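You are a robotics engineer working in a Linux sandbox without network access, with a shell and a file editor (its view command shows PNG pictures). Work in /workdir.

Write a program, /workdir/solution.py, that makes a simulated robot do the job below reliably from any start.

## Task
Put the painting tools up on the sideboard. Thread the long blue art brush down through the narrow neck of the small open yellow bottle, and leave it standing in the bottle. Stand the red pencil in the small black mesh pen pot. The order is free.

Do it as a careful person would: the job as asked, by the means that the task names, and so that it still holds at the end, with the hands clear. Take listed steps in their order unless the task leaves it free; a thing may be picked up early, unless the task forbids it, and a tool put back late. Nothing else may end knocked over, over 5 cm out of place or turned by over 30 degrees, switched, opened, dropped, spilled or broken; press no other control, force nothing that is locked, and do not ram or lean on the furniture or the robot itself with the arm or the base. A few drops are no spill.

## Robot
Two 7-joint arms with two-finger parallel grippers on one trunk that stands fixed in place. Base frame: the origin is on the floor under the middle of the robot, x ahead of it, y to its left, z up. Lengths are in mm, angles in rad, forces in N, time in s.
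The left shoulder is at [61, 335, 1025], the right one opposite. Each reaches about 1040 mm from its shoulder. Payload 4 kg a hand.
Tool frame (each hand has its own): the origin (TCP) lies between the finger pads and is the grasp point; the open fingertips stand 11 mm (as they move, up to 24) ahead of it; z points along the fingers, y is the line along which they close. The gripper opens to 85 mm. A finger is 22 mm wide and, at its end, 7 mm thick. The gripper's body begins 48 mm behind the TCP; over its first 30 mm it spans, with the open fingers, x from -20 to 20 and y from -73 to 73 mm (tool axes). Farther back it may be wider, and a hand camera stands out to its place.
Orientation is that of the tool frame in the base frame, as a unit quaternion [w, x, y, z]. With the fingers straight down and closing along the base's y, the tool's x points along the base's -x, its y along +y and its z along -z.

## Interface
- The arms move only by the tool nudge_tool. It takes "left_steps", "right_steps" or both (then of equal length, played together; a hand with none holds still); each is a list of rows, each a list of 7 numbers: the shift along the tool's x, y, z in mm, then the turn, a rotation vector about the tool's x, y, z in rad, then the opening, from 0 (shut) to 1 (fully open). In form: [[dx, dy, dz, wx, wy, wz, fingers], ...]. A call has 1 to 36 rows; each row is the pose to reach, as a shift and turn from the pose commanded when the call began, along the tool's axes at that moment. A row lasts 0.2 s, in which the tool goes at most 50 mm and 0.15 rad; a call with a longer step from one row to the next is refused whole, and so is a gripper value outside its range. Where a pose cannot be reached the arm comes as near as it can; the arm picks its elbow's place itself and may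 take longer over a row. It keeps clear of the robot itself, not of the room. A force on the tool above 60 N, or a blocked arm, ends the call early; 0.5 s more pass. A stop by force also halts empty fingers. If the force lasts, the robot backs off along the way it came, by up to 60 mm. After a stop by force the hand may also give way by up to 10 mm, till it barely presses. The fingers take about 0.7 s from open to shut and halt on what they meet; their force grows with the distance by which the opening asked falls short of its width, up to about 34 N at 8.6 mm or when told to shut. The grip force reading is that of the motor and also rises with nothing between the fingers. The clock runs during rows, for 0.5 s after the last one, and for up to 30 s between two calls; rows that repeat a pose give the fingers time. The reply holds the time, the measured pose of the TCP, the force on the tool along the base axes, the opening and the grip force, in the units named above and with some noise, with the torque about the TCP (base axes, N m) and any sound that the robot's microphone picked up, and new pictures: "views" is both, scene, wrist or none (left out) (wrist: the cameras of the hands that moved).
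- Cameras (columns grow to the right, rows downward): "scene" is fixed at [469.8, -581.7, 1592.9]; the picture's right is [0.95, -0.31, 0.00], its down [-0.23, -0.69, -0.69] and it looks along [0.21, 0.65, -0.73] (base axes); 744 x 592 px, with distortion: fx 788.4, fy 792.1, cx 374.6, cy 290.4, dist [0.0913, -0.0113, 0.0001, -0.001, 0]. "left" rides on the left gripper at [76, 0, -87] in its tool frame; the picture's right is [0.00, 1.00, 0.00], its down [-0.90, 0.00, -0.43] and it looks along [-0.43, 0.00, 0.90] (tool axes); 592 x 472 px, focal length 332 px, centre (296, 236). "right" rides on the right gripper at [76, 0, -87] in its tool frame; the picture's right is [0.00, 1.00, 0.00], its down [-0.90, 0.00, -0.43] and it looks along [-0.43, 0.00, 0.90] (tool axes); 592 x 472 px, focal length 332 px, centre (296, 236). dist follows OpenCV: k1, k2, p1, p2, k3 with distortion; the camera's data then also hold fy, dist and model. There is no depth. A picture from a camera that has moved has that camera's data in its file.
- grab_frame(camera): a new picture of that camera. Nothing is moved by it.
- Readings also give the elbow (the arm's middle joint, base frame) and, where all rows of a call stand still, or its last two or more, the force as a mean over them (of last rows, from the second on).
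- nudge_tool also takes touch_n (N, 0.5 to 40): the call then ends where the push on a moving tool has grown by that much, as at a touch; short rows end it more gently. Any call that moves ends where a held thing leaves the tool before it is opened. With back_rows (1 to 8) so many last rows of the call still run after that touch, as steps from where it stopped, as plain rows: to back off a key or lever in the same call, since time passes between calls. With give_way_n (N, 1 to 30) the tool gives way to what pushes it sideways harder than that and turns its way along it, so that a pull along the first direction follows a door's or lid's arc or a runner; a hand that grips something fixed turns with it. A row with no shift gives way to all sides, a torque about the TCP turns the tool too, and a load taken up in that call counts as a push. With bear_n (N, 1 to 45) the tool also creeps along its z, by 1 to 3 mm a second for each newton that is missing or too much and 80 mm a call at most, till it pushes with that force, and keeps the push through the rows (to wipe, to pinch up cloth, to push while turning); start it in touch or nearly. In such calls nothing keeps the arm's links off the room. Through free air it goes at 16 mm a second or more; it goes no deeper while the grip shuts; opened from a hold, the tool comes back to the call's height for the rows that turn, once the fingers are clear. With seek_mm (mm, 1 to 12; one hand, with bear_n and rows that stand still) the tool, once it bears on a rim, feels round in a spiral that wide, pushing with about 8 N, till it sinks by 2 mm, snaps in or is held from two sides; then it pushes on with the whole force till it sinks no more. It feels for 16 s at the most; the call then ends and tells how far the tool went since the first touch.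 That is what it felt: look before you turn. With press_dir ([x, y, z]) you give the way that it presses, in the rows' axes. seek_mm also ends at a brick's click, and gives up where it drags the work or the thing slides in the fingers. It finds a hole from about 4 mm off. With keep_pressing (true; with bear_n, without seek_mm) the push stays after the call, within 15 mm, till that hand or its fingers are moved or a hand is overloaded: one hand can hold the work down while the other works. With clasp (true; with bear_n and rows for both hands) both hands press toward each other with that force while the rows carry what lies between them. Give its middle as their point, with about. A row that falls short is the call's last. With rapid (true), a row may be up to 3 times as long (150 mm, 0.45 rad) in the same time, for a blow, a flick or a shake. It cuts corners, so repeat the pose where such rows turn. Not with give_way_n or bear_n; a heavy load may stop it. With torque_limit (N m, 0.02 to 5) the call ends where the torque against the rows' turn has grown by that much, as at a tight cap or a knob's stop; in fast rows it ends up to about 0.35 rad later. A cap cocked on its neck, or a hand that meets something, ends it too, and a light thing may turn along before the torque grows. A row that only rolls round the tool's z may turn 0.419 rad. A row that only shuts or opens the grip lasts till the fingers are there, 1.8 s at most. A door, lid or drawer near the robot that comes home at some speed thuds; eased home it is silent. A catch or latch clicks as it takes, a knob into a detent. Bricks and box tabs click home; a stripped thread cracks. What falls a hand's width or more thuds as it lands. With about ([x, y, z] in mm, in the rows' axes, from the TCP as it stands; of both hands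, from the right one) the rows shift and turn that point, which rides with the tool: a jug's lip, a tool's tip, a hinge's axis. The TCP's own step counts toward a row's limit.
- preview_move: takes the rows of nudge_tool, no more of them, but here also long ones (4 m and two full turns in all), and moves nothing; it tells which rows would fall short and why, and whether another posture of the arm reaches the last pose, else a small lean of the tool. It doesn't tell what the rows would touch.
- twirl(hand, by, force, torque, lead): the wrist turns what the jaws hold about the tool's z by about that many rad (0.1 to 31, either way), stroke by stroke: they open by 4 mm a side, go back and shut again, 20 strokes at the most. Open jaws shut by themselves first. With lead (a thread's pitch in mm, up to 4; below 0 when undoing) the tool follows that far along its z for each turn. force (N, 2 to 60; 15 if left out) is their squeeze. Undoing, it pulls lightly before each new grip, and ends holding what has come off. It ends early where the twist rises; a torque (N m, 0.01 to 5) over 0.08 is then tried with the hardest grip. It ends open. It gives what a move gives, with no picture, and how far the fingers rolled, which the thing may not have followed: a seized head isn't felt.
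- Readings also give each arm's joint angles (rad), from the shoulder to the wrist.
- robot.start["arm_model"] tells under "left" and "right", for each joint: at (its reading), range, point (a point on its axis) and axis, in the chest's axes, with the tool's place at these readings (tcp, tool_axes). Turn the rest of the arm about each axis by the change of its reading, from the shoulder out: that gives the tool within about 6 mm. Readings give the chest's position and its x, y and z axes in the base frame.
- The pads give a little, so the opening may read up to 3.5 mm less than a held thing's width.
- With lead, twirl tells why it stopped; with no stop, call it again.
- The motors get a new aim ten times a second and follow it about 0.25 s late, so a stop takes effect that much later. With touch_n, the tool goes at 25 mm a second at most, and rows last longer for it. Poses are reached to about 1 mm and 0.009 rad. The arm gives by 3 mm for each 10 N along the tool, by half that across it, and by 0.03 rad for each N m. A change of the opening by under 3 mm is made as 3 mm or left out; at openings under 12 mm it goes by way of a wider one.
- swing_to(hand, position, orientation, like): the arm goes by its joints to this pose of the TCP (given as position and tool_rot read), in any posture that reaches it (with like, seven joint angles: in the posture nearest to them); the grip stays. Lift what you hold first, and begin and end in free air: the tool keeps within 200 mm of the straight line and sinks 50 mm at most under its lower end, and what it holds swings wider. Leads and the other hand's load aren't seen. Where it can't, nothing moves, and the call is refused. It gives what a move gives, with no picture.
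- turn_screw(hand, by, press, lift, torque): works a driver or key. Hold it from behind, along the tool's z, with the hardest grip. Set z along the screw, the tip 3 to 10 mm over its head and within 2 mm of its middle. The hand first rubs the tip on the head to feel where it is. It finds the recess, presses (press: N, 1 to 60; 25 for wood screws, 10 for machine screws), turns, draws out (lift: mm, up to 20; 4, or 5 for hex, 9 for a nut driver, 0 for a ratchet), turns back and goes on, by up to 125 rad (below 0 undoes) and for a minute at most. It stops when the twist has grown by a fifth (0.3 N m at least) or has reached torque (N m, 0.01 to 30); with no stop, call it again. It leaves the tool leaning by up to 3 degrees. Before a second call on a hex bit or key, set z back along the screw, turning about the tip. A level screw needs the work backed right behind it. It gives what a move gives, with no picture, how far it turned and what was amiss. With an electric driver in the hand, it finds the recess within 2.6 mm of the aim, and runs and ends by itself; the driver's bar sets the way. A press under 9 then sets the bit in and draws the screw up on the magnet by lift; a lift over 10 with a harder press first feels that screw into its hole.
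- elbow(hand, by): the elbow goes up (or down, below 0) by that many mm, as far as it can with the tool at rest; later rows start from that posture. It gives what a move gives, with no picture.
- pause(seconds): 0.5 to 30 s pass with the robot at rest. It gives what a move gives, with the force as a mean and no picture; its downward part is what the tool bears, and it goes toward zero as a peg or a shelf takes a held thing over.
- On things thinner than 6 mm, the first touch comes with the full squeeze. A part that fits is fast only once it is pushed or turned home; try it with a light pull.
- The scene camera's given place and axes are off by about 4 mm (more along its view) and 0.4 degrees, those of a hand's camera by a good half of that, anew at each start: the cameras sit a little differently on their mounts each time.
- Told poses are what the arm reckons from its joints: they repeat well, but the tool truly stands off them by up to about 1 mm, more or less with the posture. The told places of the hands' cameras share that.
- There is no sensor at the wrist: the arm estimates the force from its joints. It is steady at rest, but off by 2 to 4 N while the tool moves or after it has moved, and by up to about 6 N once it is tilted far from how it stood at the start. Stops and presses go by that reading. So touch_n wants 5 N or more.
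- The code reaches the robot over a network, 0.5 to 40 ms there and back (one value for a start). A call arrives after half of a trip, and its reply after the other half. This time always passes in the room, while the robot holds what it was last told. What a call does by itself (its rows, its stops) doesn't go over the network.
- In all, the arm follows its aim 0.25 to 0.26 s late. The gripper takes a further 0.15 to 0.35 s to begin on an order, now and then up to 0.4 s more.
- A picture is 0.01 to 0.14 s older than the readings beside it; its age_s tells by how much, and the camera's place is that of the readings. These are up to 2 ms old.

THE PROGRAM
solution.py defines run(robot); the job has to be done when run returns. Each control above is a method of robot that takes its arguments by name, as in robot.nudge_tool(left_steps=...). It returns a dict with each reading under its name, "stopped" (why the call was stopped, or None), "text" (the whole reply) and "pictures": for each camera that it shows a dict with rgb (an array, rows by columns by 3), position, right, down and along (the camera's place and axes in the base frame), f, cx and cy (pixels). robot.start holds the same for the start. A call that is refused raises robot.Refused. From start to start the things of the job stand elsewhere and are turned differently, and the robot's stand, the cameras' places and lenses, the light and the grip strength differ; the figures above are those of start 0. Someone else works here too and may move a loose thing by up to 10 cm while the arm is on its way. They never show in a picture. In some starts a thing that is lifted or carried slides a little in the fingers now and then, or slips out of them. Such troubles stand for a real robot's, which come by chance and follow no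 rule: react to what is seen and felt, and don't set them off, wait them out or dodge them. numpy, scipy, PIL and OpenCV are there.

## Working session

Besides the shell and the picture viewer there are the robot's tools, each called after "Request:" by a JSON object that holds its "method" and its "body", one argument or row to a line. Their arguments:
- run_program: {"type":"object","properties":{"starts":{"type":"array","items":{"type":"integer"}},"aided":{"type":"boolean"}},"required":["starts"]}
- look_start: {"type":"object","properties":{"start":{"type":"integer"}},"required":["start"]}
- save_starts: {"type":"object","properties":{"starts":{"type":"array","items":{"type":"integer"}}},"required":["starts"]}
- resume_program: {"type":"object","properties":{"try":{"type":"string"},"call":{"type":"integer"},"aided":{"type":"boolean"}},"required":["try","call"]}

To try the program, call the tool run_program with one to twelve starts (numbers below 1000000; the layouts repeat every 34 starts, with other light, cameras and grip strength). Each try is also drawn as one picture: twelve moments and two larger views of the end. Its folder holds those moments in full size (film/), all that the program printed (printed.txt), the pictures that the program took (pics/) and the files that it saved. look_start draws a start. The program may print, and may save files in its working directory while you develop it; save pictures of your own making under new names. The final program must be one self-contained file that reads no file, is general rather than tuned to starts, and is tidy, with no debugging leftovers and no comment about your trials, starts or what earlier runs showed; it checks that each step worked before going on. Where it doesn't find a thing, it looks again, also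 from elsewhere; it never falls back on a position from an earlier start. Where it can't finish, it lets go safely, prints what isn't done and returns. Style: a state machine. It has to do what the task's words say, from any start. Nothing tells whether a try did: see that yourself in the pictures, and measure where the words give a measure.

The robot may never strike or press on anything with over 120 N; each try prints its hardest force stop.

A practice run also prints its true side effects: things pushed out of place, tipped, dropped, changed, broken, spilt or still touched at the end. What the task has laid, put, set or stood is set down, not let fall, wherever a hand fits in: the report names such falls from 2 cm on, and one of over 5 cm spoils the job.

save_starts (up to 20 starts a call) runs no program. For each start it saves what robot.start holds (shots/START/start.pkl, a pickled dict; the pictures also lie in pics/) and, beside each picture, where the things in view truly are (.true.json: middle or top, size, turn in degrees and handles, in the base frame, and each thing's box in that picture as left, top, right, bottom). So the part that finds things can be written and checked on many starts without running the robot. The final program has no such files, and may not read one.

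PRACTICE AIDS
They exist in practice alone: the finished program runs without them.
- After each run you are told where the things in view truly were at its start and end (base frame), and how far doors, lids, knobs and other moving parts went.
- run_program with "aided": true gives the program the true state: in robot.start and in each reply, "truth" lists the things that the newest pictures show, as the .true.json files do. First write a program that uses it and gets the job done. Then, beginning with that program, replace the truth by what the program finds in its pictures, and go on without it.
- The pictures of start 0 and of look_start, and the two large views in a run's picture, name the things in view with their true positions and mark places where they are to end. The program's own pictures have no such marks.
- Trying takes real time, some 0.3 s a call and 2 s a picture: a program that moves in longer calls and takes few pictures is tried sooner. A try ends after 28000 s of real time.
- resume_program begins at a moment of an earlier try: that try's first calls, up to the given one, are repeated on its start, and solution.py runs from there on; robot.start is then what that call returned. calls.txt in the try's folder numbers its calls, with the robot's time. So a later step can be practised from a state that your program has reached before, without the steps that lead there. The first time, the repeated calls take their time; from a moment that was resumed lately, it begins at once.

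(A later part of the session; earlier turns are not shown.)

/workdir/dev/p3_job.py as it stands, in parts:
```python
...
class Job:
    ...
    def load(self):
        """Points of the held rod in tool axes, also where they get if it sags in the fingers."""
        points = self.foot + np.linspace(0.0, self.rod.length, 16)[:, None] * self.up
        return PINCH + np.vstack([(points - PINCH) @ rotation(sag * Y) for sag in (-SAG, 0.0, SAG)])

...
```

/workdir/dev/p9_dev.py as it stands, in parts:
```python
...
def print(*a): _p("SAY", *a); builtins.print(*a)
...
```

Request:
{"method": "run_program", "body": {
  "starts": [1000,1001,1002,1003,1004,1005,1006,1007,1008,1009,1010,1011],
  "aided": false
}}

```text
start 1000: the program ran to its end; ended at 290 s after 202 calls; force stops 0; side effects: none; picture: runs/016_start1000/film.png
truly, at the start (base frame, mm): pencil middle [680.0, -120.0, 804.0], turned 0.0 degrees; pen pot middle [750.0, -220.0, 849.0], turned 0.0 degrees; art brush middle [700.0, 170.0, 805.0], turned 0.0 degrees; gum bottle middle [720.0, 20.0, 847.0], turned 0.0 degrees; sponge middle [630.0, -400.0, 816.0]
truly, at the end (base frame, mm): pencil middle [778.0, -207.0, 889.0], turned -154.0 degrees; pen pot middle [750.0, -220.0, 849.0], turned 0.0 degrees; art brush middle [727.0, 13.0, 916.0], turned -48.0 degrees; gum bottle middle [720.0, 20.0, 847.0], turned 0.0 degrees; index card middle [620.0, 300.0, 800.0], turned -86.0 degrees; spray bottle trigger middle [844.0, -406.0, 1025.0], turned to -0.0 degrees (shut 0.0, open 20.0); sponge middle [630.0, -400.0, 816.0]; rubber stamp middle [640.0, 460.0, 839.0], turned -80.0 degrees; spray bottle middle [850.0, -370.0, 935.0], turned 80.0 degrees
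truly, parts that move: spray bottle trigger turns from 0 (shut) to 20 (open) degrees: -0 at the start, -0 to -0 on the way, -0 at the end; top sideboard drawer slides from 0 (shut) to 308 (open) mm: 0 at the start, 0 to 0 on the way, 0 at the end; right sideboard door turns from 0 (shut) to 108 (open) degrees: 0 at the start, 0 to 0 on the way, 0 at the end; middle sideboard drawer slides from 0 (shut) to 308 (open) mm: 0 at the start, 0 to 0 on the way, 0 at the end
The pencil: it left the fingers.
The pencil: it left the fingers.
The art brush: it left the fingers.
Done: the pencil stands in the pen pot.
Done: the art brush stands in the yellow bottle.

start 1001: the program ran to its end; ended at 195 s after 129 calls; force stops 0; side effects: none; picture: runs/016_start1001/film.png
truly, at the start (base frame, mm): pencil middle [680.0, -120.0, 804.0], turned 0.0 degrees; pen pot middle [750.0, -220.0, 849.0], turned 0.0 degrees; art brush middle [700.0, 170.0, 805.0], turned 0.0 degrees; gum bottle middle [720.0, 20.0, 847.0], turned 0.0 degrees; index card middle [620.0, 300.0, 800.0], turned -86.0 degrees; sponge middle [630.0, -400.0, 816.0]
truly, at the end (base frame, mm): pencil middle [761.0, -207.0, 875.0], turned -104.0 degrees; pen pot middle [750.0, -220.0, 849.0], turned 0.0 degrees; art brush middle [726.0, 14.0, 916.0], turned -49.0 degrees; gum bottle middle [719.0, 21.0, 847.0], turned 0.0 degrees; index card middle [620.0, 300.0, 800.0], turned -86.0 degrees; spray bottle trigger middle [844.0, -406.0, 1025.0], turned to -0.0 degrees (shut 0.0, open 20.0); sponge middle [630.0, -400.0, 816.0]; rubber stamp middle [640.0, 460.0, 839.0], turned -80.0 degrees; spray bottle middle [850.0, -370.0, 935.0], turned 80.0 degrees
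truly, parts that move: spray bottle trigger turns from 0 (shut) to 20 (open) degrees: -0 at the start, -0 to -0 on the way, -0 at the end; top sideboard drawer slides from 0 (shut) to 308 (open) mm: 0 at the start, 0 to 0 on the way, 0 at the end; right sideboard door turns from 0 (shut) to 108 (open) degrees: 0 at the start, 0 to 0 on the way, 0 at the end; middle sideboard drawer slides from 0 (shut) to 308 (open) mm: 0 at the start, 0 to 0 on the way, 0 at the end
Done: the pencil stands in the pen pot.
Done: the art brush stands in the yellow bottle.

start 1002: the program ran to its end; ended at 195 s after 129 calls; force stops 0; side effects: none; picture: runs/016_start1002/film.png
truly, at the start (base frame, mm): pencil middle [680.0, -120.0, 804.0], turned 0.0 degrees; pen pot middle [750.0, -220.0, 849.0], turned 0.0 degrees; art brush middle [700.0, 170.0, 805.0], turned 0.0 degrees; gum bottle middle [720.0, 20.0, 847.0], turned 0.0 degrees; index card middle [620.0, 300.0, 800.0], turned -86.0 degrees
truly, at the end (base frame, mm): pencil middle [778.0, -209.0, 889.0], turned -156.0 degrees; pen pot middle [749.0, -220.0, 849.0], turned 0.0 degrees; art brush middle [727.0, 13.0, 916.0], turned -43.0 degrees; gum bottle middle [720.0, 21.0, 847.0], turned 0.0 degrees; index card middle [620.0, 300.0, 800.0], turned -86.0 degrees; spray bottle trigger middle [844.0, -406.0, 1025.0], turned to -0.0 degrees (shut 0.0, open 20.0); sponge middle [630.0, -400.0, 816.0]; rubber stamp middle [640.0, 460.0, 839.0], turned -80.0 degrees; spray bottle middle [850.0, -370.0, 935.0], turned 80.0 degrees
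truly, parts that move: spray bottle trigger turns from 0 (shut) to 20 (open) degrees: -0 at the start, -0 to -0 on the way, -0 at the end; top sideboard drawer slides from 0 (shut) to 308 (open) mm: 0 at the start, 0 to 0 on the way, 0 at the end; right sideboard door turns from 0 (shut) to 108 (open) degrees: 0 at the start, 0 to 0 on the way, 0 at the end; middle sideboard drawer slides from 0 (shut) to 308 (open) mm: 0 at the start, 0 to 0 on the way, 0 at the end
Done: the pencil stands in the pen pot.
Done: the art brush stands in the yellow bottle.

start 1003: the program ran to its end; ended at 206 s after 140 calls; force stops 0; side effects: none; picture: runs/016_start1003/film.png
truly, at the start (base frame, mm): pencil middle [680.0, -120.0, 804.0], turned 0.0 degrees; pen pot middle [750.0, -220.0, 849.0], turned 0.0 degrees; art brush middle [700.0, 170.0, 805.0], turned 0.0 degrees; gum bottle middle [720.0, 20.0, 847.0], turned 0.0 degrees; index card middle [620.0, 300.0, 800.0], turned -86.0 degrees
truly, at the end (base frame, mm): pencil middle [777.0, -204.0, 888.0], turned -143.0 degrees; pen pot middle [750.0, -220.0, 849.0], turned 0.0 degrees; art brush middle [728.0, 12.0, 914.0], turned -39.0 degrees; gum bottle middle [719.0, 20.0, 847.0], turned 0.0 degrees; index card middle [620.0, 300.0, 800.0], turned -86.0 degrees; spray bottle trigger middle [844.0, -406.0, 1025.0], turned to -0.0 degrees (shut 0.0, open 20.0); sponge middle [630.0, -400.0, 816.0]; rubber stamp middle [640.0, 460.0, 839.0], turned -80.0 degrees; spray bottle middle [850.0, -370.0, 935.0], turned 80.0 degrees
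truly, parts that move: spray bottle trigger turns from 0 (shut) to 20 (open) degrees: -0 at the start, -0 to -0 on the way, -0 at the end; top sideboard drawer slides from 0 (shut) to 308 (open) mm: 0 at the start, 0 to 0 on the way, 0 at the end; right sideboard door turns from 0 (shut) to 108 (open) degrees: 0 at the start, 0 to 0 on the way, 0 at the end; middle sideboard drawer slides from 0 (shut) to 308 (open) mm: 0 at the start, 0 to 0 on the way, 0 at the end
Done: the pencil stands in the pen pot.
Done: the art brush stands in the yellow bottle.

start 1004: the program ran to its end; ended at 205 s after 143 calls; force stops 0; side effects: none; picture: runs/016_start1004/film.png
truly, at the start (base frame, mm): pencil middle [680.0, -20.0, 804.0], turned 0.0 degrees; pen pot middle [750.0, -120.0, 849.0], turned 0.0 degrees; art brush middle [700.0, 270.0, 805.0], turned 0.0 degrees; gum bottle middle [720.0, 120.0, 847.0], turned 0.0 degrees
truly, at the end (base frame, mm): pencil middle [776.0, -104.0, 888.0], turned -147.0 degrees; pen pot middle [751.0, -120.0, 849.0], turned 0.0 degrees; art brush middle [728.0, 117.0, 916.0], turned -26.0 degrees; gum bottle middle [720.0, 120.0, 847.0], turned 0.0 degrees; spray bottle trigger middle [844.0, -306.0, 1025.0], turned to -0.0 degrees (shut 0.0, open 20.0); sponge middle [630.0, -300.0, 816.0]; index card middle [620.0, 400.0, 800.0], turned -86.0 degrees; spray bottle middle [850.0, -270.0, 935.0], turned 80.0 degrees
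truly, parts that move: spray bottle trigger turns from 0 (shut) to 20 (open) degrees: -0 at the start, -0 to -0 on the way, -0 at the end; top sideboard drawer slides from 0 (shut) to 308 (open) mm: 0 at the start, 0 to 0 on the way, 0 at the end; right sideboard door turns from 0 (shut) to 108 (open) degrees: 0 at the start, 0 to 0 on the way, 0 at the end; middle sideboard drawer slides from 0 (shut) to 308 (open) mm: 0 at the start, 0 to 0 on the way, 0 at the end
Done: the pencil stands in the pen pot.
Done: the art brush stands in the yellow bottle.

start 1005: the program ran to its end; ended at 193 s after 129 calls; force stops 0; side effects: none; picture: runs/016_start1005/film.png
truly, at the start (base frame, mm): pencil middle [680.0, -120.0, 804.0], turned 0.0 degrees; pen pot middle [750.0, -220.0, 849.0], turned 0.0 degrees; art brush middle [700.0, 170.0, 805.0], turned 0.0 degrees; gum bottle middle [720.0, 20.0, 847.0], turned 0.0 degrees
truly, at the end (base frame, mm): pencil middle [778.0, -208.0, 888.0], turned -156.0 degrees; pen pot middle [750.0, -220.0, 849.0], turned 0.0 degrees; art brush middle [727.0, 14.0, 916.0], turned -41.0 degrees; gum bottle middle [720.0, 21.0, 847.0], turned 0.0 degrees; index card middle [620.0, 300.0, 800.0], turned -86.0 degrees; spray bottle trigger middle [844.0, -406.0, 1025.0], turned to -0.0 degrees (shut 0.0, open 20.0); sponge middle [630.0, -400.0, 816.0]; rubber stamp middle [640.0, 460.0, 839.0], turned -80.0 degrees; spray bottle middle [850.0, -370.0, 935.0], turned 80.0 degrees
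truly, parts that move: spray bottle trigger turns from 0 (shut) to 20 (open) degrees: -0 at the start, -0 to -0 on the way, -0 at the end; top sideboard drawer slides from 0 (shut) to 308 (open) mm: 0 at the start, 0 to 0 on the way, 0 at the end; right sideboard door turns from 0 (shut) to 108 (open) degrees: 0 at the start, 0 to 0 on the way, 0 at the end; middle sideboard drawer slides from 0 (shut) to 308 (open) mm: 0 at the start, 0 to 0 on the way, 0 at the end
Done: the pencil stands in the pen pot.
Done: the art brush stands in the yellow bottle.

start 1006: the program ran to its end; ended at 261 s after 177 calls; force stops 0; side effects: none; picture: runs/016_start1006/film.png
truly, at the start (base frame, mm): pencil middle [680.0, -120.0, 804.0], turned 0.0 degrees; pen pot middle [750.0, -220.0, 849.0], turned 0.0 degrees; art brush middle [700.0, 170.0, 805.0], turned 0.0 degrees; gum bottle middle [720.0, 20.0, 847.0], turned 0.0 degrees; index card middle [620.0, 300.0, 800.0], turned -86.0 degrees; sponge middle [630.0, -400.0, 816.0]
truly, at the end (base frame, mm): pencil middle [778.0, -207.0, 889.0], turned -151.0 degrees; pen pot middle [750.0, -220.0, 849.0], turned 0.0 degrees; art brush middle [726.0, 14.0, 916.0], turned -37.0 degrees; gum bottle middle [719.0, 21.0, 847.0], turned 0.0 degrees; index card middle [620.0, 300.0, 800.0], turned -86.0 degrees; spray bottle trigger middle [844.0, -406.0, 1025.0], turned to -0.0 degrees (shut 0.0, open 20.0); sponge middle [630.0, -400.0, 816.0]; rubber stamp middle [640.0, 460.0, 839.0], turned -80.0 degrees; spray bottle middle [850.0, -370.0, 935.0], turned 80.0 degrees
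truly, parts that move: spray bottle trigger turns from 0 (shut) to 20 (open) degrees: -0 at the start, -0 to -0 on the way, -0 at the end; top sideboard drawer slides from 0 (shut) to 308 (open) mm: 0 at the start, 0 to 0 on the way, 0 at the end; right sideboard door turns from 0 (shut) to 108 (open) degrees: 0 at the start, 0 to 0 on the way, 0 at the end; middle sideboard drawer slides from 0 (shut) to 308 (open) mm: 0 at the start, 0 to 0 on the way, 0 at the end
The pencil: it left the fingers.
The pencil: it left the fingers.
Done: the pencil stands in the pen pot.
Done: the art brush stands in the yellow bottle.

start 1007: the program ran to its end; ended at 263 s after 176 calls; force stops 0; side effects: none; picture: runs/016_start1007/film.png
truly, at the start (base frame, mm): pencil middle [680.0, -170.0, 804.0], turned 0.0 degrees; pen pot middle [750.0, -270.0, 849.0], turned 0.0 degrees; art brush middle [700.0, 120.0, 805.0], turned 0.0 degrees; gum bottle middle [720.0, -30.0, 847.0], turned 0.0 degrees; index card middle [620.0, 250.0, 800.0], turned -86.0 degrees
truly, at the end (base frame, mm): pencil middle [776.0, -255.0, 889.0], turned -149.0 degrees; pen pot middle [749.0, -270.0, 849.0], turned 0.0 degrees; art brush middle [726.0, -33.0, 916.0], turned -35.0 degrees; gum bottle middle [719.0, -29.0, 847.0], turned 0.0 degrees; index card middle [620.0, 250.0, 800.0], turned -86.0 degrees; rubber stamp middle [640.0, 410.0, 839.0], turned -80.0 degrees; spray bottle trigger middle [844.0, -456.0, 1025.0], turned to -0.0 degrees (shut 0.0, open 20.0); sponge middle [630.0, -450.0, 816.0]
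truly, parts that move: spray bottle trigger turns from 0 (shut) to 20 (open) degrees: -0 at the start, -0 to -0 on the way, -0 at the end; top sideboard drawer slides from 0 (shut) to 308 (open) mm: 0 at the start, 0 to 0 on the way, 0 at the end; right sideboard door turns from 0 (shut) to 108 (open) degrees: 0 at the start, 0 to 0 on the way, 0 at the end; middle sideboard drawer slides from 0 (shut) to 308 (open) mm: 0 at the start, 0 to 0 on the way, 0 at the end
The pencil: it left the fingers.
The art brush: it left the fingers.
Done: the pencil stands in the pen pot.
Done: the art brush stands in the yellow bottle.

start 1008: the program ran to its end; ended at 209 s after 148 calls; force stops 0; side effects: none; picture: runs/016_start1008/film.png
truly, at the start (base frame, mm): pencil middle [680.0, -120.0, 804.0], turned 0.0 degrees; pen pot middle [750.0, -220.0, 849.0], turned 0.0 degrees; art brush middle [700.0, 170.0, 805.0], turned 0.0 degrees; gum bottle middle [720.0, 20.0, 847.0], turned 0.0 degrees; sponge middle [630.0, -400.0, 816.0]
truly, at the end (base frame, mm): pencil middle [778.0, -207.0, 889.0], turned -154.0 degrees; pen pot middle [750.0, -220.0, 849.0], turned 0.0 degrees; art brush middle [727.0, 14.0, 916.0], turned -39.0 degrees; gum bottle middle [720.0, 20.0, 847.0], turned 0.0 degrees; index card middle [620.0, 300.0, 800.0], turned -86.0 degrees; spray bottle trigger middle [844.0, -406.0, 1025.0], turned to -0.0 degrees (shut 0.0, open 20.0); sponge middle [630.0, -400.0, 816.0]; rubber stamp middle [640.0, 460.0, 839.0], turned -80.0 degrees; spray bottle middle [850.0, -370.0, 935.0], turned 80.0 degrees
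truly, parts that move: spray bottle trigger turns from 0 (shut) to 20 (open) degrees: -0 at the start, -0 to -0 on the way, -0 at the end; top sideboard drawer slides from 0 (shut) to 308 (open) mm: 0 at the start, 0 to 0 on the way, 0 at the end; right sideboard door turns from 0 (shut) to 108 (open) degrees: 0 at the start, 0 to 0 on the way, 0 at the end; middle sideboard drawer slides from 0 (shut) to 308 (open) mm: 0 at the start, 0 to 0 on the way, 0 at the end
Done: the pencil stands in the pen pot.
Done: the art brush stands in the yellow bottle.

start 1009: the program ran to its end; ended at 259 s after 177 calls; force stops 0; side effects: none; picture: runs/016_start1009/film.png
truly, at the start (base frame, mm): pencil middle [680.0, -120.0, 804.0], turned 0.0 degrees; pen pot middle [750.0, -220.0, 849.0], turned 0.0 degrees; art brush middle [700.0, 170.0, 805.0], turned 0.0 degrees; gum bottle middle [720.0, 20.0, 847.0], turned 0.0 degrees
truly, at the end (base frame, mm): pencil middle [778.0, -207.0, 889.0], turned -154.0 degrees; pen pot middle [750.0, -220.0, 849.0], turned 0.0 degrees; art brush middle [728.0, 13.0, 916.0], turned -35.0 degrees; gum bottle middle [721.0, 19.0, 847.0], turned 0.0 degrees; index card middle [620.0, 300.0, 800.0], turned -86.0 degrees; spray bottle trigger middle [844.0, -406.0, 1025.0], turned to -0.0 degrees (shut 0.0, open 20.0); sponge middle [630.0, -400.0, 816.0]; rubber stamp middle [640.0, 460.0, 839.0], turned -80.0 degrees; spray bottle middle [850.0, -370.0, 935.0], turned 80.0 degrees
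truly, parts that move: spray bottle trigger turns from 0 (shut) to 20 (open) degrees: -0 at the start, -0 to -0 on the way, -0 at the end; top sideboard drawer slides from 0 (shut) to 308 (open) mm: 0 at the start, 0 to 0 on the way, 0 at the end; right sideboard door turns from 0 (shut) to 108 (open) degrees: 0 at the start, 0 to 0 on the way, 0 at the end; middle sideboard drawer slides from 0 (shut) to 308 (open) mm: 0 at the start, 0 to 0 on the way, 0 at the end
The pencil: it left the fingers.
The pencil: it left the fingers.
Done: the pencil stands in the pen pot.
Done: the art brush stands in the yellow bottle.

start 1010: the program ran to its end; ended at 352 s after 247 calls; force stops 0; side effects: none; picture: runs/016_start1010/film.png
truly, at the start (base frame, mm): pencil middle [680.0, -220.0, 804.0], turned 0.0 degrees; pen pot middle [750.0, -320.0, 849.0], turned 0.0 degrees; art brush middle [700.0, 70.0, 805.0], turned 0.0 degrees; gum bottle middle [720.0, -80.0, 847.0], turned 0.0 degrees
truly, at the end (base frame, mm): pencil middle [780.0, -311.0, 889.0], turned -163.0 degrees; pen pot middle [751.0, -320.0, 849.0], turned 0.0 degrees; art brush middle [729.0, -88.0, 914.0], turned -42.0 degrees; gum bottle middle [720.0, -80.0, 847.0], turned 0.0 degrees; rubber stamp middle [640.0, 360.0, 839.0], turned -80.0 degrees; index card middle [620.0, 200.0, 800.0], turned -86.0 degrees; spray bottle trigger middle [844.0, -506.0, 1025.0], turned to -0.0 degrees (shut 0.0, open 20.0); sponge middle [630.0, -500.0, 816.0]; ink pad middle [790.0, 360.0, 808.0], turned -90.0 degrees
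truly, parts that move: spray bottle trigger turns from 0 (shut) to 20 (open) degrees: -0 at the start, -0 to -0 on the way, -0 at the end; top sideboard drawer slides from 0 (shut) to 308 (open) mm: 0 at the start, 0 to 0 on the way, 0 at the end; right sideboard door turns from 0 (shut) to 108 (open) degrees: 0 at the start, 0 to 0 on the way, 0 at the end; middle sideboard drawer slides from 0 (shut) to 308 (open) mm: 0 at the start, 0 to 0 on the way, 0 at the end
The pencil: it left the fingers.
The pencil: it left the fingers.
The pencil: it left the fingers.
The pencil: it left the fingers.
Done: the pencil stands in the pen pot.
Done: the art brush stands in the yellow bottle.

start 1011: the program ran to its end; ended at 210 s after 148 calls; force stops 0; side effects: none; picture: runs/016_start1011/film.png
truly, at the start (base frame, mm): pencil middle [680.0, -120.0, 804.0], turned 0.0 degrees; pen pot middle [750.0, -220.0, 849.0], turned 0.0 degrees; art brush middle [700.0, 170.0, 805.0], turned 0.0 degrees; gum bottle middle [720.0, 20.0, 847.0], turned 0.0 degrees
truly, at the end (base frame, mm): pencil middle [778.0, -209.0, 889.0], turned -155.0 degrees; pen pot middle [750.0, -220.0, 849.0], turned 0.0 degrees; art brush middle [726.0, 13.0, 916.0], turned -43.0 degrees; gum bottle middle [719.0, 20.0, 847.0], turned 0.0 degrees; index card middle [620.0, 300.0, 800.0], turned -86.0 degrees; spray bottle trigger middle [844.0, -406.0, 1025.0], turned to -0.0 degrees (shut 0.0, open 20.0); sponge middle [630.0, -400.0, 816.0]; rubber stamp middle [640.0, 460.0, 839.0], turned -80.0 degrees; spray bottle middle [850.0, -370.0, 935.0], turned 80.0 degrees
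truly, parts that move: spray bottle trigger turns from 0 (shut) to 20 (open) degrees: -0 at the start, -0 to -0 on the way, -0 at the end; top sideboard drawer slides from 0 (shut) to 308 (open) mm: 0 at the start, 0 to 0 on the way, 0 at the end; right sideboard door turns from 0 (shut) to 108 (open) degrees: 0 at the start, 0 to 0 on the way, 0 at the end; middle sideboard drawer slides from 0 (shut) to 308 (open) mm: 0 at the start, 0 to 0 on the way, 0 at the end
Done: the pencil stands in the pen pot.
Done: the art brush stands in the yellow bottle.
```

```bash
cd /workdir && ls runs | head -100 | tr '\n' ' '; echo; ls runs/015_start51 runs/016_start1000; cat dev/sum.py; python3 dev/sum.py runs/015* runs/016*
```

```text
003_start0 004_start0 005_start1 005_start18 005_start26 005_start6 006_start1 006_start18 006_start2 006_start26 006_start3 006_start6 007_start10 007_start2 007_start4 007_start5 007_start6 007_start7 007_start8 007_start9 008_start11 008_start12 008_start13 008_start14 008_start15 008_start16 008_start17 008_start19 008_start20 008_start21 008_start6 008_start9 009_start22 009_start23 009_start24 009_start25 009_start26 009_start27 009_start28 009_start9 010_start9 011_start29 011_start30 011_start31 011_start32 011_start33 011_start34 011_start35 011_start36 011_start37 011_start38 011_start39 011_start40 012_start27 012_start28 012_start41 012_start42 012_start43 012_start44 012_start45 012_start9 013_start45 014_start46 014_start47 014_start48 014_start49 014_start50 015_start51 015_start52 015_start53 015_start54 015_start55 015_start56 015_start57 015_start58 015_start59 015_start60 015_start61 015_start62 016_start1000 016_start1001 016_start1002 016_start1003 016_start1004 016_start1005 016_start1006 016_start1007 016_start1008 016_start1009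 016_start1010 016_start1011 
runs/015_start51:
calls.txt
film
film.png
pics
printed.txt
solution.py
trace.txt

runs/016_start1000:
calls.txt
film
film.png
pics
printed.txt
solution.py
import sys,re,glob,numpy as np
for d in sys.argv[1:]:
    L=open(d+'/trace.txt').read().split('\n'); out=[]; el={'left':0,'right':0}; ez=9999; q5=0;T={}; n=0; pend=None; t=0
    for l in L:
        k=re.match(r'\s+(\d+) ',l)
        if k: n=int(k[1])
        m=re.match(r'STATE (pencil|art brush) (.*)',l)
        if m: out.append({'recheck':'chk'}.get(m[2],m[2][:3]))
        m=re.match(r'SAY (.*)',l)
        if m and not m[1].startswith('Done'):
            w='art brush' if 'brush' in m[1] else 'pencil'; txt=m[1].split(': ')[-1][:34]
            if 'left the' in txt: pend=w; txt='SLIP'
            out.append('<%d %s>'%(n,txt))
        if l.startswith('STATE') and 'locate' in l and pend: out.append('[%s z%s]'%(T[pend][0][:2].astype(int),T[pend][2])); pend=None
        if l.startswith('DROP'): out.append('D'+l.split()[-1])
        m=re.match(r'\s+standing_fit (\S+)',l)
        if m and float(m[1])>0.2: out.append('(%.2f)'%float(m[1]))
        m=re.search(r'(left|right) t (\S+) \[.*?\] q (\[.*?\]) el (\[.*?\])',l)
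        if m:
            e=eval(m[4]); el[m[1]]=max(el[m[1]],abs(e[1])); ez=min(ez,e[2]); q5=max(q5,abs(eval(m[3])[4])); t=m[2]
        m=re.match(r'\s+TRUTH (.*?) (\[.*?\]) (\S+) (\S+) (\[.*\])',l)
        if m:
            p=np.array(eval(m[2]))
            if m[1] in T and np.abs(p-T[m[1]][0]).max()>3.5 and (m[1] in ('pen pot','gum bottle') or max(p[2],T[m[1]][0][2])<807): out.append('{%d %s moved %s}'%(n,m[1],(p-T[m[1]][0]).astype(int)))
            T[m[1]]=(p,m[4],m[5])
    s=' '.join(out).replace('loc app des pin lif','PICK').replace('car ali ent low rel ver','PUT')
    print(d[5:],s); print('     t',t,'n',n,'elbow',*el.values(),ez,'q5',q5,[(k[:3],v[1],v[2]) for k,v in T.items() if k in('pencil','art brush')])
015_start51 loc app des {12 pencil moved [96 23  0]} app des pin lif <35 SLIP> rec loc [[ 775 -100] z[798.0, 809.0]] app des pin lif PUT (0.96) PICK PUT (1.00) chk (1.00) chk (1.00)
     t 243.0 n 172 elbow 348 420 1159 q5 1.5 [('pen', '80', '[803.0, 974.0]'), ('art', '83', '[804.0, 1029.0]')]
015_start52 PICK PUT (0.96) PICK <82 SLIP> rec loc [[725 276] z[798.0, 812.0]] app des pin lif PUT (1.00) chk (1.00) chk (1.00)
     t 228.2 n 157 elbow 475 355 1202 q5 1.4 [('pen', '79', '[803.0, 974.0]'), ('art', '85', '[804.0, 1029.0]')]
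015_start53 PICK PUT (0.96) PICK car <85 SLIP> rec loc [[832  31] z[800.0, 810.0]] app des pin {106 art brush moved [0 4 0]} lif lay PICK PUT (1.00) chk (1.00) chk (1.00)
     t 278.0 n 186 elbow 395 408 1142 q5 1.5 [('pen', '79', '[803.0, 974.0]'), ('art', '75', '[804.0, 1023.0]')]
015_start54 PICK car <23 SLIP> rec loc [[ 695 -119] z[800.0, 808.0]] app des pin lif <46 SLIP> rec loc [[ 698 -113] z[799.0, 809.0]] app des pin lif PUT (0.92) PICK PUT (1.00) chk (1.00) chk (1.00)
     t 255.4 n 175 elbow 343 410 1160 q5 1.5 [('pen', '79', '[803.0, 974.0]'), ('art', '81', '[804.0, 1028.0]')]
015_start55 PICK PUT (0.92) PICK PUT (1.00) chk (1.00) chk (1.00)
     t 217.8 n 129 elbow 466 589 1051 q5 3.0 [('pen', '80', '[803.0, 974.0]'), ('art', '81', '[804.0, 1027.0]')]
015_start56 PICK PUT (0.96) PICK PUT (1.00) chk (1.00) chk (1.00)
     t 192.9 n 129 elbow 349 384 1217 q5 1.5 [('pen', '80', '[803.0, 974.0]'), ('art', '81', '[804.0, 1028.0]')]
015_start57 loc app des pin {15 pencil moved [65 38  0]} app des pin lif PUT (0.92) PICK PUT (1.00) chk (1.00) chk (1.00)
     t 210.7 n 148 elbow 340 428 1195 q5 1.6 [('pen', '80', '[803.0, 974.0]'), ('art', '81', '[804.0, 1028.0]')]
015_start58 PICK PUT (0.96) PICK PUT (1.00) chk (1.00) chk (1.00)
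     t 208.9 n 130 elbow 414 430 1021 q5 1.7 [('pen', '80', '[803.0, 974.0]'), ('art', '75', '[804.0, 1024.0]')]
015_start59 PICK PUT (0.92) PICK PUT (1.00) chk (1.00) chk (1.00)
     t 196.2 n 129 elbow 360 364 1211 q5 1.6 [('pen', '80', '[803.0, 974.0]'), ('art', '75', '[804.0, 1024.0]')]
015_start60 PICK PUT (0.96) PICK PUT (1.00) chk (1.00) chk (1.00)
     t 206.5 n 130 elbow 450 384 1023 q5 1.7 [('pen', '80', '[803.0, 974.0]'), ('art', '82', '[804.0, 1028.0]')]
015_start61 PICK <22 SLIP> rec loc [[675 -67] z[800.0, 808.0]] app des pin lif {45 pencil moved [ 0 -4  0]} <45 SLIP> rec loc [[675 -69] z[798.0, 809.0]] app des pin lif PUT (0.96) PICK <131 SLIP> rec loc [[730 217] z[799.0, 811.0]] app des pin lif <155 SLIP> rec loc [[753 216] z[799.0, 811.0]] app des pin lif PUT (1.00) chk (1.00) chk (1.00)
     t 330.8 n 225 elbow 357 343 1153 q5 1.5 [('pen', '88', '[803.0, 974.0]'), ('art', '78', '[803.0, 1024.0]')]
015_start62 loc app des pin {15 pencil moved [ 69 -44   0]} app des pin lif PUT (0.92) PICK PUT (1.00) chk (1.00) chk (1.00)
     t 214.0 n 148 elbow 461 503 1231 q5 1.4 [('pen', '79', '[804.0, 974.0]'), ('art', '83', '[804.0, 1028.0]')]Traceback (most recent call last):
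  File "/workdir/dev/sum.py", line 3, in <module>
    L=open(d+'/trace.txt').read().split('\n'); out=[]; el={'left':0,'right':0}; ez=9999; q5=0;T={}; n=0; pend=None; t=0
      ~~~~^^^^^^^^^^^^^^^^
FileNotFoundError: [Errno 2] No such file or directory: 'runs/016_start1000/trace.txt'
```

```bash
cd /workdir && ls shots | sort -n | tr '\n' ' '; echo; python3 - <<'E'
import json,glob,os
for d in sorted(glob.glob('shots/*'), key=lambda s:int(os.path.basename(s)) if os.path.basename(s).isdigit() else -1):
    fs=sorted(glob.glob(d+'/**/*scene*.true.json', recursive=True))
    if not fs: continue
    t=json.load(open(fs[0]))
    things=t if isinstance(t,list) else t.get('things',t)
    out=[]
    for th in things:
        if th.get('name') in ('pencil','pen pot','art brush','gum bottle'):
            out.append(f"{th['name']} {[round(v) for v in th.get('middle',[])][:2]} {th.get('turn', th.get('turned', th.get('turn_deg')))}")
    print(os.path.basename(d), '; '.join(out))
E
```

```text
0 1 2 3 4 5 6 7 8 9 10 11 12 13 14 15 16 17 18 19 20 21 22 23 24 25 26 27 28 29 30 31 32 33 34 35 36 37 38 39 
0 pencil [] None; pen pot [] None; art brush [] None; gum bottle [] None
1 pencil [] None; pen pot [] None; art brush [] None; gum bottle [] None
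2 pencil [] None; pen pot [] None; art brush [] None; gum bottle [] None
3 pencil [] None; pen pot [] None; art brush [] None; gum bottle [] None
4 pencil [] None; pen pot [] None; art brush [] None; gum bottle [] None
5 pencil [] None; pen pot [] None; art brush [] None; gum bottle [] None
6 pencil [] None; pen pot [] None; art brush [] None; gum bottle [] None
7 pencil [] None; pen pot [] None; art brush [] None; gum bottle [] None
8 pencil [] None; pen pot [] None; art brush [] None; gum bottle [] None
9 pencil [] None; pen pot [] None; art brush [] None; gum bottle [] None
10 pencil [] None; pen pot [] None; art brush [] None; gum bottle [] None
11 pencil [] None; pen pot [] None; art brush [] None; gum bottle [] None
12 pencil [] None; pen pot [] None; art brush [] None; gum bottle [] None
13 pencil [] None; pen pot [] None; art brush [] None; gum bottle [] None
14 pencil [] None; pen pot [] None; art brush [] None; gum bottle [] None
15 pencil [] None; pen pot [] None; art brush [] None; gum bottle [] None
16 pencil [] None; pen pot [] None; art brush [] None; gum bottle [] None
17 pencil [] None; pen pot [] None; art brush [] None; gum bottle [] None
18 pencil [] None; pen pot [] None; art brush [] None; gum bottle [] None
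19 pencil [] None; pen pot [] None; art brush [] None; gum bottle [] None
20 pencil [] None; pen pot [] None; art brush [] None; gum bottle [] None
21 pencil [] None; pen pot [] None; art brush [] None; gum bottle [] None
22 pencil [] None; pen pot [] None; art brush [] None; gum bottle [] None
23 pencil [] None; pen pot [] None; art brush [] None; gum bottle [] None
24 pencil [] None; pen pot [] None; art brush [] None; gum bottle [] None
25 pencil [] None; pen pot [] None; art brush [] None; gum bottle [] None
26 pencil [] None; pen pot [] None; art brush [] None; gum bottle [] None
27 pencil [] None; pen pot [] None; art brush [] None; gum bottle [] None
28 pencil [] None; pen pot [] None; art brush [] None; gum bottle [] None
29 pencil [] None; pen pot [] None; art brush [] None; gum bottle [] None
30 pencil [] None; pen pot [] None; art brush [] None; gum bottle [] None
31 pencil [] None; pen pot [] None; art brush [] None; gum bottle [] None
32 pencil [] None; pen pot [] None; art brush [] None; gum bottle [] None
33 pencil [] None; pen pot [] None; art brush [] None; gum bottle [] None
34 pencil [] None; pen pot [] None; art brush [] None; gum bottle [] None
35 pencil [] None; pen pot [] None; art brush [] None; gum bottle [] None
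36 pencil [] None; pen pot [] None; art brush [] None; gum bottle [] None
37 pencil [] None; pen pot [] None; art brush [] None; gum bottle [] None
38 pencil [] None; pen pot [] None; art brush [] None; gum bottle [] None
39 pencil [] None; pen pot [] None; art brush [] None; gum bottle [] None
```

View /workdir/runs/016_start1010/film.png

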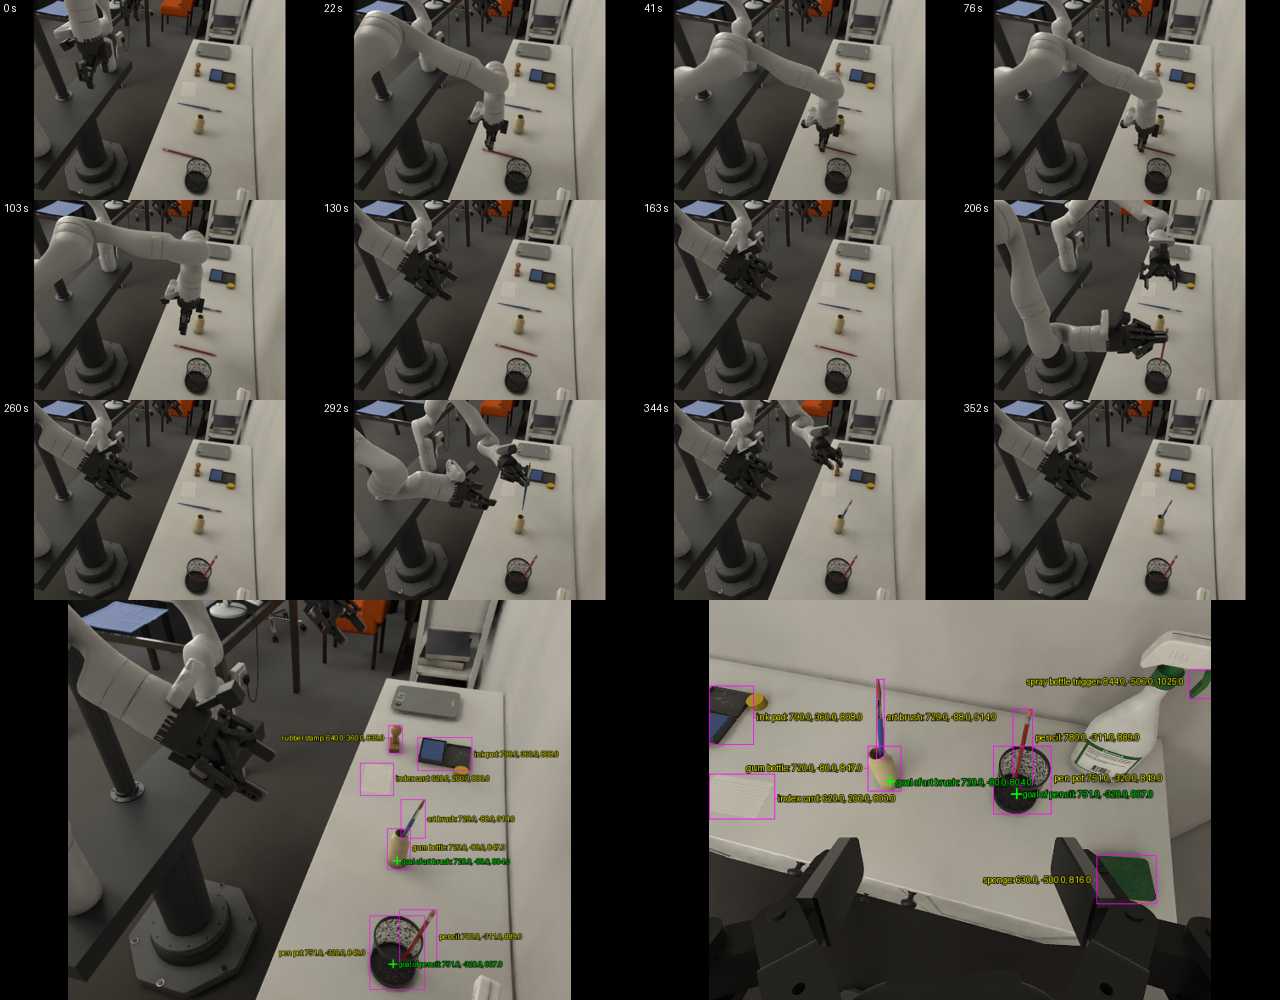

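```bash
cd /workdir && f=$(ls shots/14/pics/*scene*.true.json shots/14/*scene*.true.json 2>/dev/null | head -1); head -c 700 $f; echo; python3 - <<'E'
import json,glob,os
for d in sorted(glob.glob('shots/*'), key=lambda s:int(os.path.basename(s)) if os.path.basename(s).isdigit() else -1):
    fs=sorted(glob.glob(d+'/**/*.true.json', recursive=True))
    got={}
    for f in fs:
        t=json.load(open(f))
        things=t if isinstance(t,list) else t.get('things',t)
        for th in things:
            if th.get('name') in ('pencil','pen pot','art brush','gum bottle'):
                pos=[v for k,v in th.items() if isinstance(v,list) and len(v)==3][0]
                turn=[v for k,v in th.items() if 'turn' in k or 'yaw' in k]
                got[th['name']]=f"{th['name']} {[round(v) for v in pos][:2]} {turn}"
    print(os.path.basename(d), '; '.join(got[k] for k in sorted(got)))
E
```

```text
{"time_s": 0.0, "things": [{"name": "pencil", "centre": [680.0, -120.0, 804.0], "size": [172.0, 8.0, 8.0], "yaw": 0.0, "tilt": 0, "foot_top_z": [800.0, 808.0], "box": [392, 414, 525, 465]}, {"name": "pen pot", "centre": [750.0, -220.0, 849.0], "size": [80.0, 80.0, 98.0], "yaw": 0.0, "tilt": 0, "foot_top_z": [800.0, 898.0], "box": [453, 468, 539, 573]}, {"name": "art brush", "centre": [700.0, 170.0, 805.0], "size": [225.0, 9.0, 10.0], "yaw": 0.0, "tilt": 0, "foot_top_z": [800.0, 810.0], "box": [454, 252, 604, 295]}, {"name": "gum bottle", "centre": [720.0, 20.0, 847.0], "size": [42.0, 42.0, 94.0], "yaw": 0.0, "tilt": 0, "foot_top_z": [800.0, 894.0], "box": [500, 312, 539, 374]}, {"name": "ind
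0 art brush [700, 170] [0.0]; gum bottle [720, 20] [0.0]; pen pot [750, -220] [0.0]; pencil [680, -120] [0.0]
1 art brush [700, 170] [0.0]; gum bottle [720, 20] [0.0]; pen pot [750, -220] [0.0]; pencil [680, -120] [0.0]
2 art brush [700, 170] [0.0]; gum bottle [720, 20] [0.0]; pen pot [750, -220] [0.0]; pencil [680, -120] [0.0]
3 art brush [700, 170] [0.0]; gum bottle [720, 20] [0.0]; pen pot [750, -220] [0.0]; pencil [680, -120] [0.0]
4 art brush [700, 170] [0.0]; gum bottle [720, 20] [0.0]; pen pot [750, -220] [0.0]; pencil [680, -120] [0.0]
5 art brush [700, 170] [0.0]; gum bottle [720, 20] [0.0]; pen pot [750, -220] [0.0]; pencil [680, -120] [0.0]
6 art brush [700, 70] [0.0]; gum bottle [720, -80] [0.0]; pen pot [750, -320] [0.0]; pencil [680, -220] [0.0]
7 art brush [700, 170] [0.0]; gum bottle [720, 20] [0.0]; pen pot [750, -220] [0.0]; pencil [680, -120] [0.0]
8 art brush [700, 220] [0.0]; gum bottle [720, 70] [0.0]; pen pot [750, -170] [0.0]; pencil [680, -70] [0.0]
9 art brush [700, 120] [0.0]; gum bottle [720, -30] [0.0]; pen pot [750, -270] [0.0]; pencil [680, -170] [0.0]
10 art brush [700, 170] [0.0]; gum bottle [720, 20] [0.0]; pen pot [750, -220] [0.0]; pencil [680, -120] [0.0]
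11 art brush [700, 70] [0.0]; gum bottle [720, -80] [0.0]; pen pot [750, -320] [0.0]; pencil [680, -220] [0.0]
12 art brush [700, 220] [0.0]; gum bottle [720, 70] [0.0]; pen pot [750, -170] [0.0]; pencil [680, -70] [0.0]
13 art brush [700, 170] [0.0]; gum bottle [720, 20] [0.0]; pen pot [750, -220] [0.0]; pencil [680, -120] [0.0]
14 art brush [700, 170] [0.0]; gum bottle [720, 20] [0.0]; pen pot [750, -220] [0.0]; pencil [680, -120] [0.0]
15 art brush [700, 170] [0.0]; gum bottle [720, 20] [0.0]; pen pot [750, -220] [0.0]; pencil [680, -120] [0.0]
16 art brush [700, 170] [0.0]; gum bottle [720, 20] [0.0]; pen pot [750, -220] [0.0]; pencil [680, -120] [0.0]
17 art brush [700, 170] [0.0]; gum bottle [720, 20] [0.0]; pen pot [750, -220] [0.0]; pencil [680, -120] [0.0]
18 art brush [700, 270] [0.0]; gum bottle [720, 120] [0.0]; pen pot [750, -120] [0.0]; pencil [680, -20] [0.0]
19 art brush [700, 170] [0.0]; gum bottle [720, 20] [0.0]; pen pot [750, -220] [0.0]; pencil [680, -120] [0.0]
20 art brush [700, 170] [0.0]; gum bottle [720, 20] [0.0]; pen pot [750, -220] [0.0]; pencil [680, -120] [0.0]
21 art brush [700, 120] [0.0]; gum bottle [720, -30] [0.0]; pen pot [750, -270] [0.0]; pencil [680, -170] [0.0]
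22 art brush [700, 170] [0.0]; gum bottle [720, 20] [0.0]; pen pot [750, -220] [0.0]; pencil [680, -120] [0.0]
23 art brush [700, 170] [0.0]; gum bottle [720, 20] [0.0]; pen pot [750, -220] [0.0]; pencil [680, -120] [0.0]
24 art brush [700, 70] [0.0]; gum bottle [720, -80] [0.0]; pen pot [750, -320] [0.0]; pencil [680, -220] [0.0]
25 art brush [700, 170] [0.0]; gum bottle [720, 20] [0.0]; pen pot [750, -220] [0.0]; pencil [680, -120] [0.0]
26 art brush [750, 120] [0.0]; gum bottle [770, -30] [0.0]; pen pot [800, -270] [0.0]; pencil [730, -170] [0.0]
27 art brush [700, 220] [0.0]; gum bottle [720, 70] [0.0]; pen pot [750, -170] [0.0]; pencil [680, -70] [0.0]
28 art brush [700, 270] [0.0]; gum bottle [720, 120] [0.0]; pen pot [750, -120] [0.0]; pencil [680, -20] [0.0]
29 art brush [700, 270] [0.0]; gum bottle [720, 120] [0.0]; pen pot [750, -120] [0.0]; pencil [680, -20] [0.0]
30 art brush [700, 220] [0.0]; gum bottle [720, 70] [0.0]; pen pot [750, -170] [0.0]; pencil [680, -70] [0.0]
31 art brush [700, 70] [0.0]; gum bottle [720, -80] [0.0]; pen pot [750, -320] [0.0]; pencil [680, -220] [0.0]
32 art brush [700, 170] [0.0]; gum bottle [720, 20] [0.0]; pen pot [750, -220] [0.0]; pencil [680, -120] [0.0]
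33 art brush [700, 220] [0.0]; gum bottle [720, 70] [0.0]; pen pot [750, -170] [0.0]; pencil [680, -70] [0.0]
34 art brush [700, 170] [0.0]; gum bottle [720, 20] [0.0]; pen pot [750, -220] [0.0]; pencil [680, -120] [0.0]
35 art brush [700, 170] [0.0]; gum bottle [720, 20] [0.0]; pen pot [750, -220] [0.0]; pencil [680, -120] [0.0]
36 art brush [700, 170] [0.0]; gum bottle [720, 20] [0.0]; pen pot [750, -220] [0.0]; pencil [680, -120] [0.0]
37 art brush [700, 170] [0.0]; gum bottle [720, 20] [0.0]; pen pot [750, -220] [0.0]; pencil [680, -120] [0.0]
38 art brush [700, 170] [0.0]; gum bottle [720, 20] [0.0]; pen pot [750, -220] [0.0]; pencil [680, -120] [0.0]
39 art brush [700, 170] [0.0]; gum bottle [720, 20] [0.0]; pen pot [750, -220] [0.0]; pencil [680, -120] [0.0]
```

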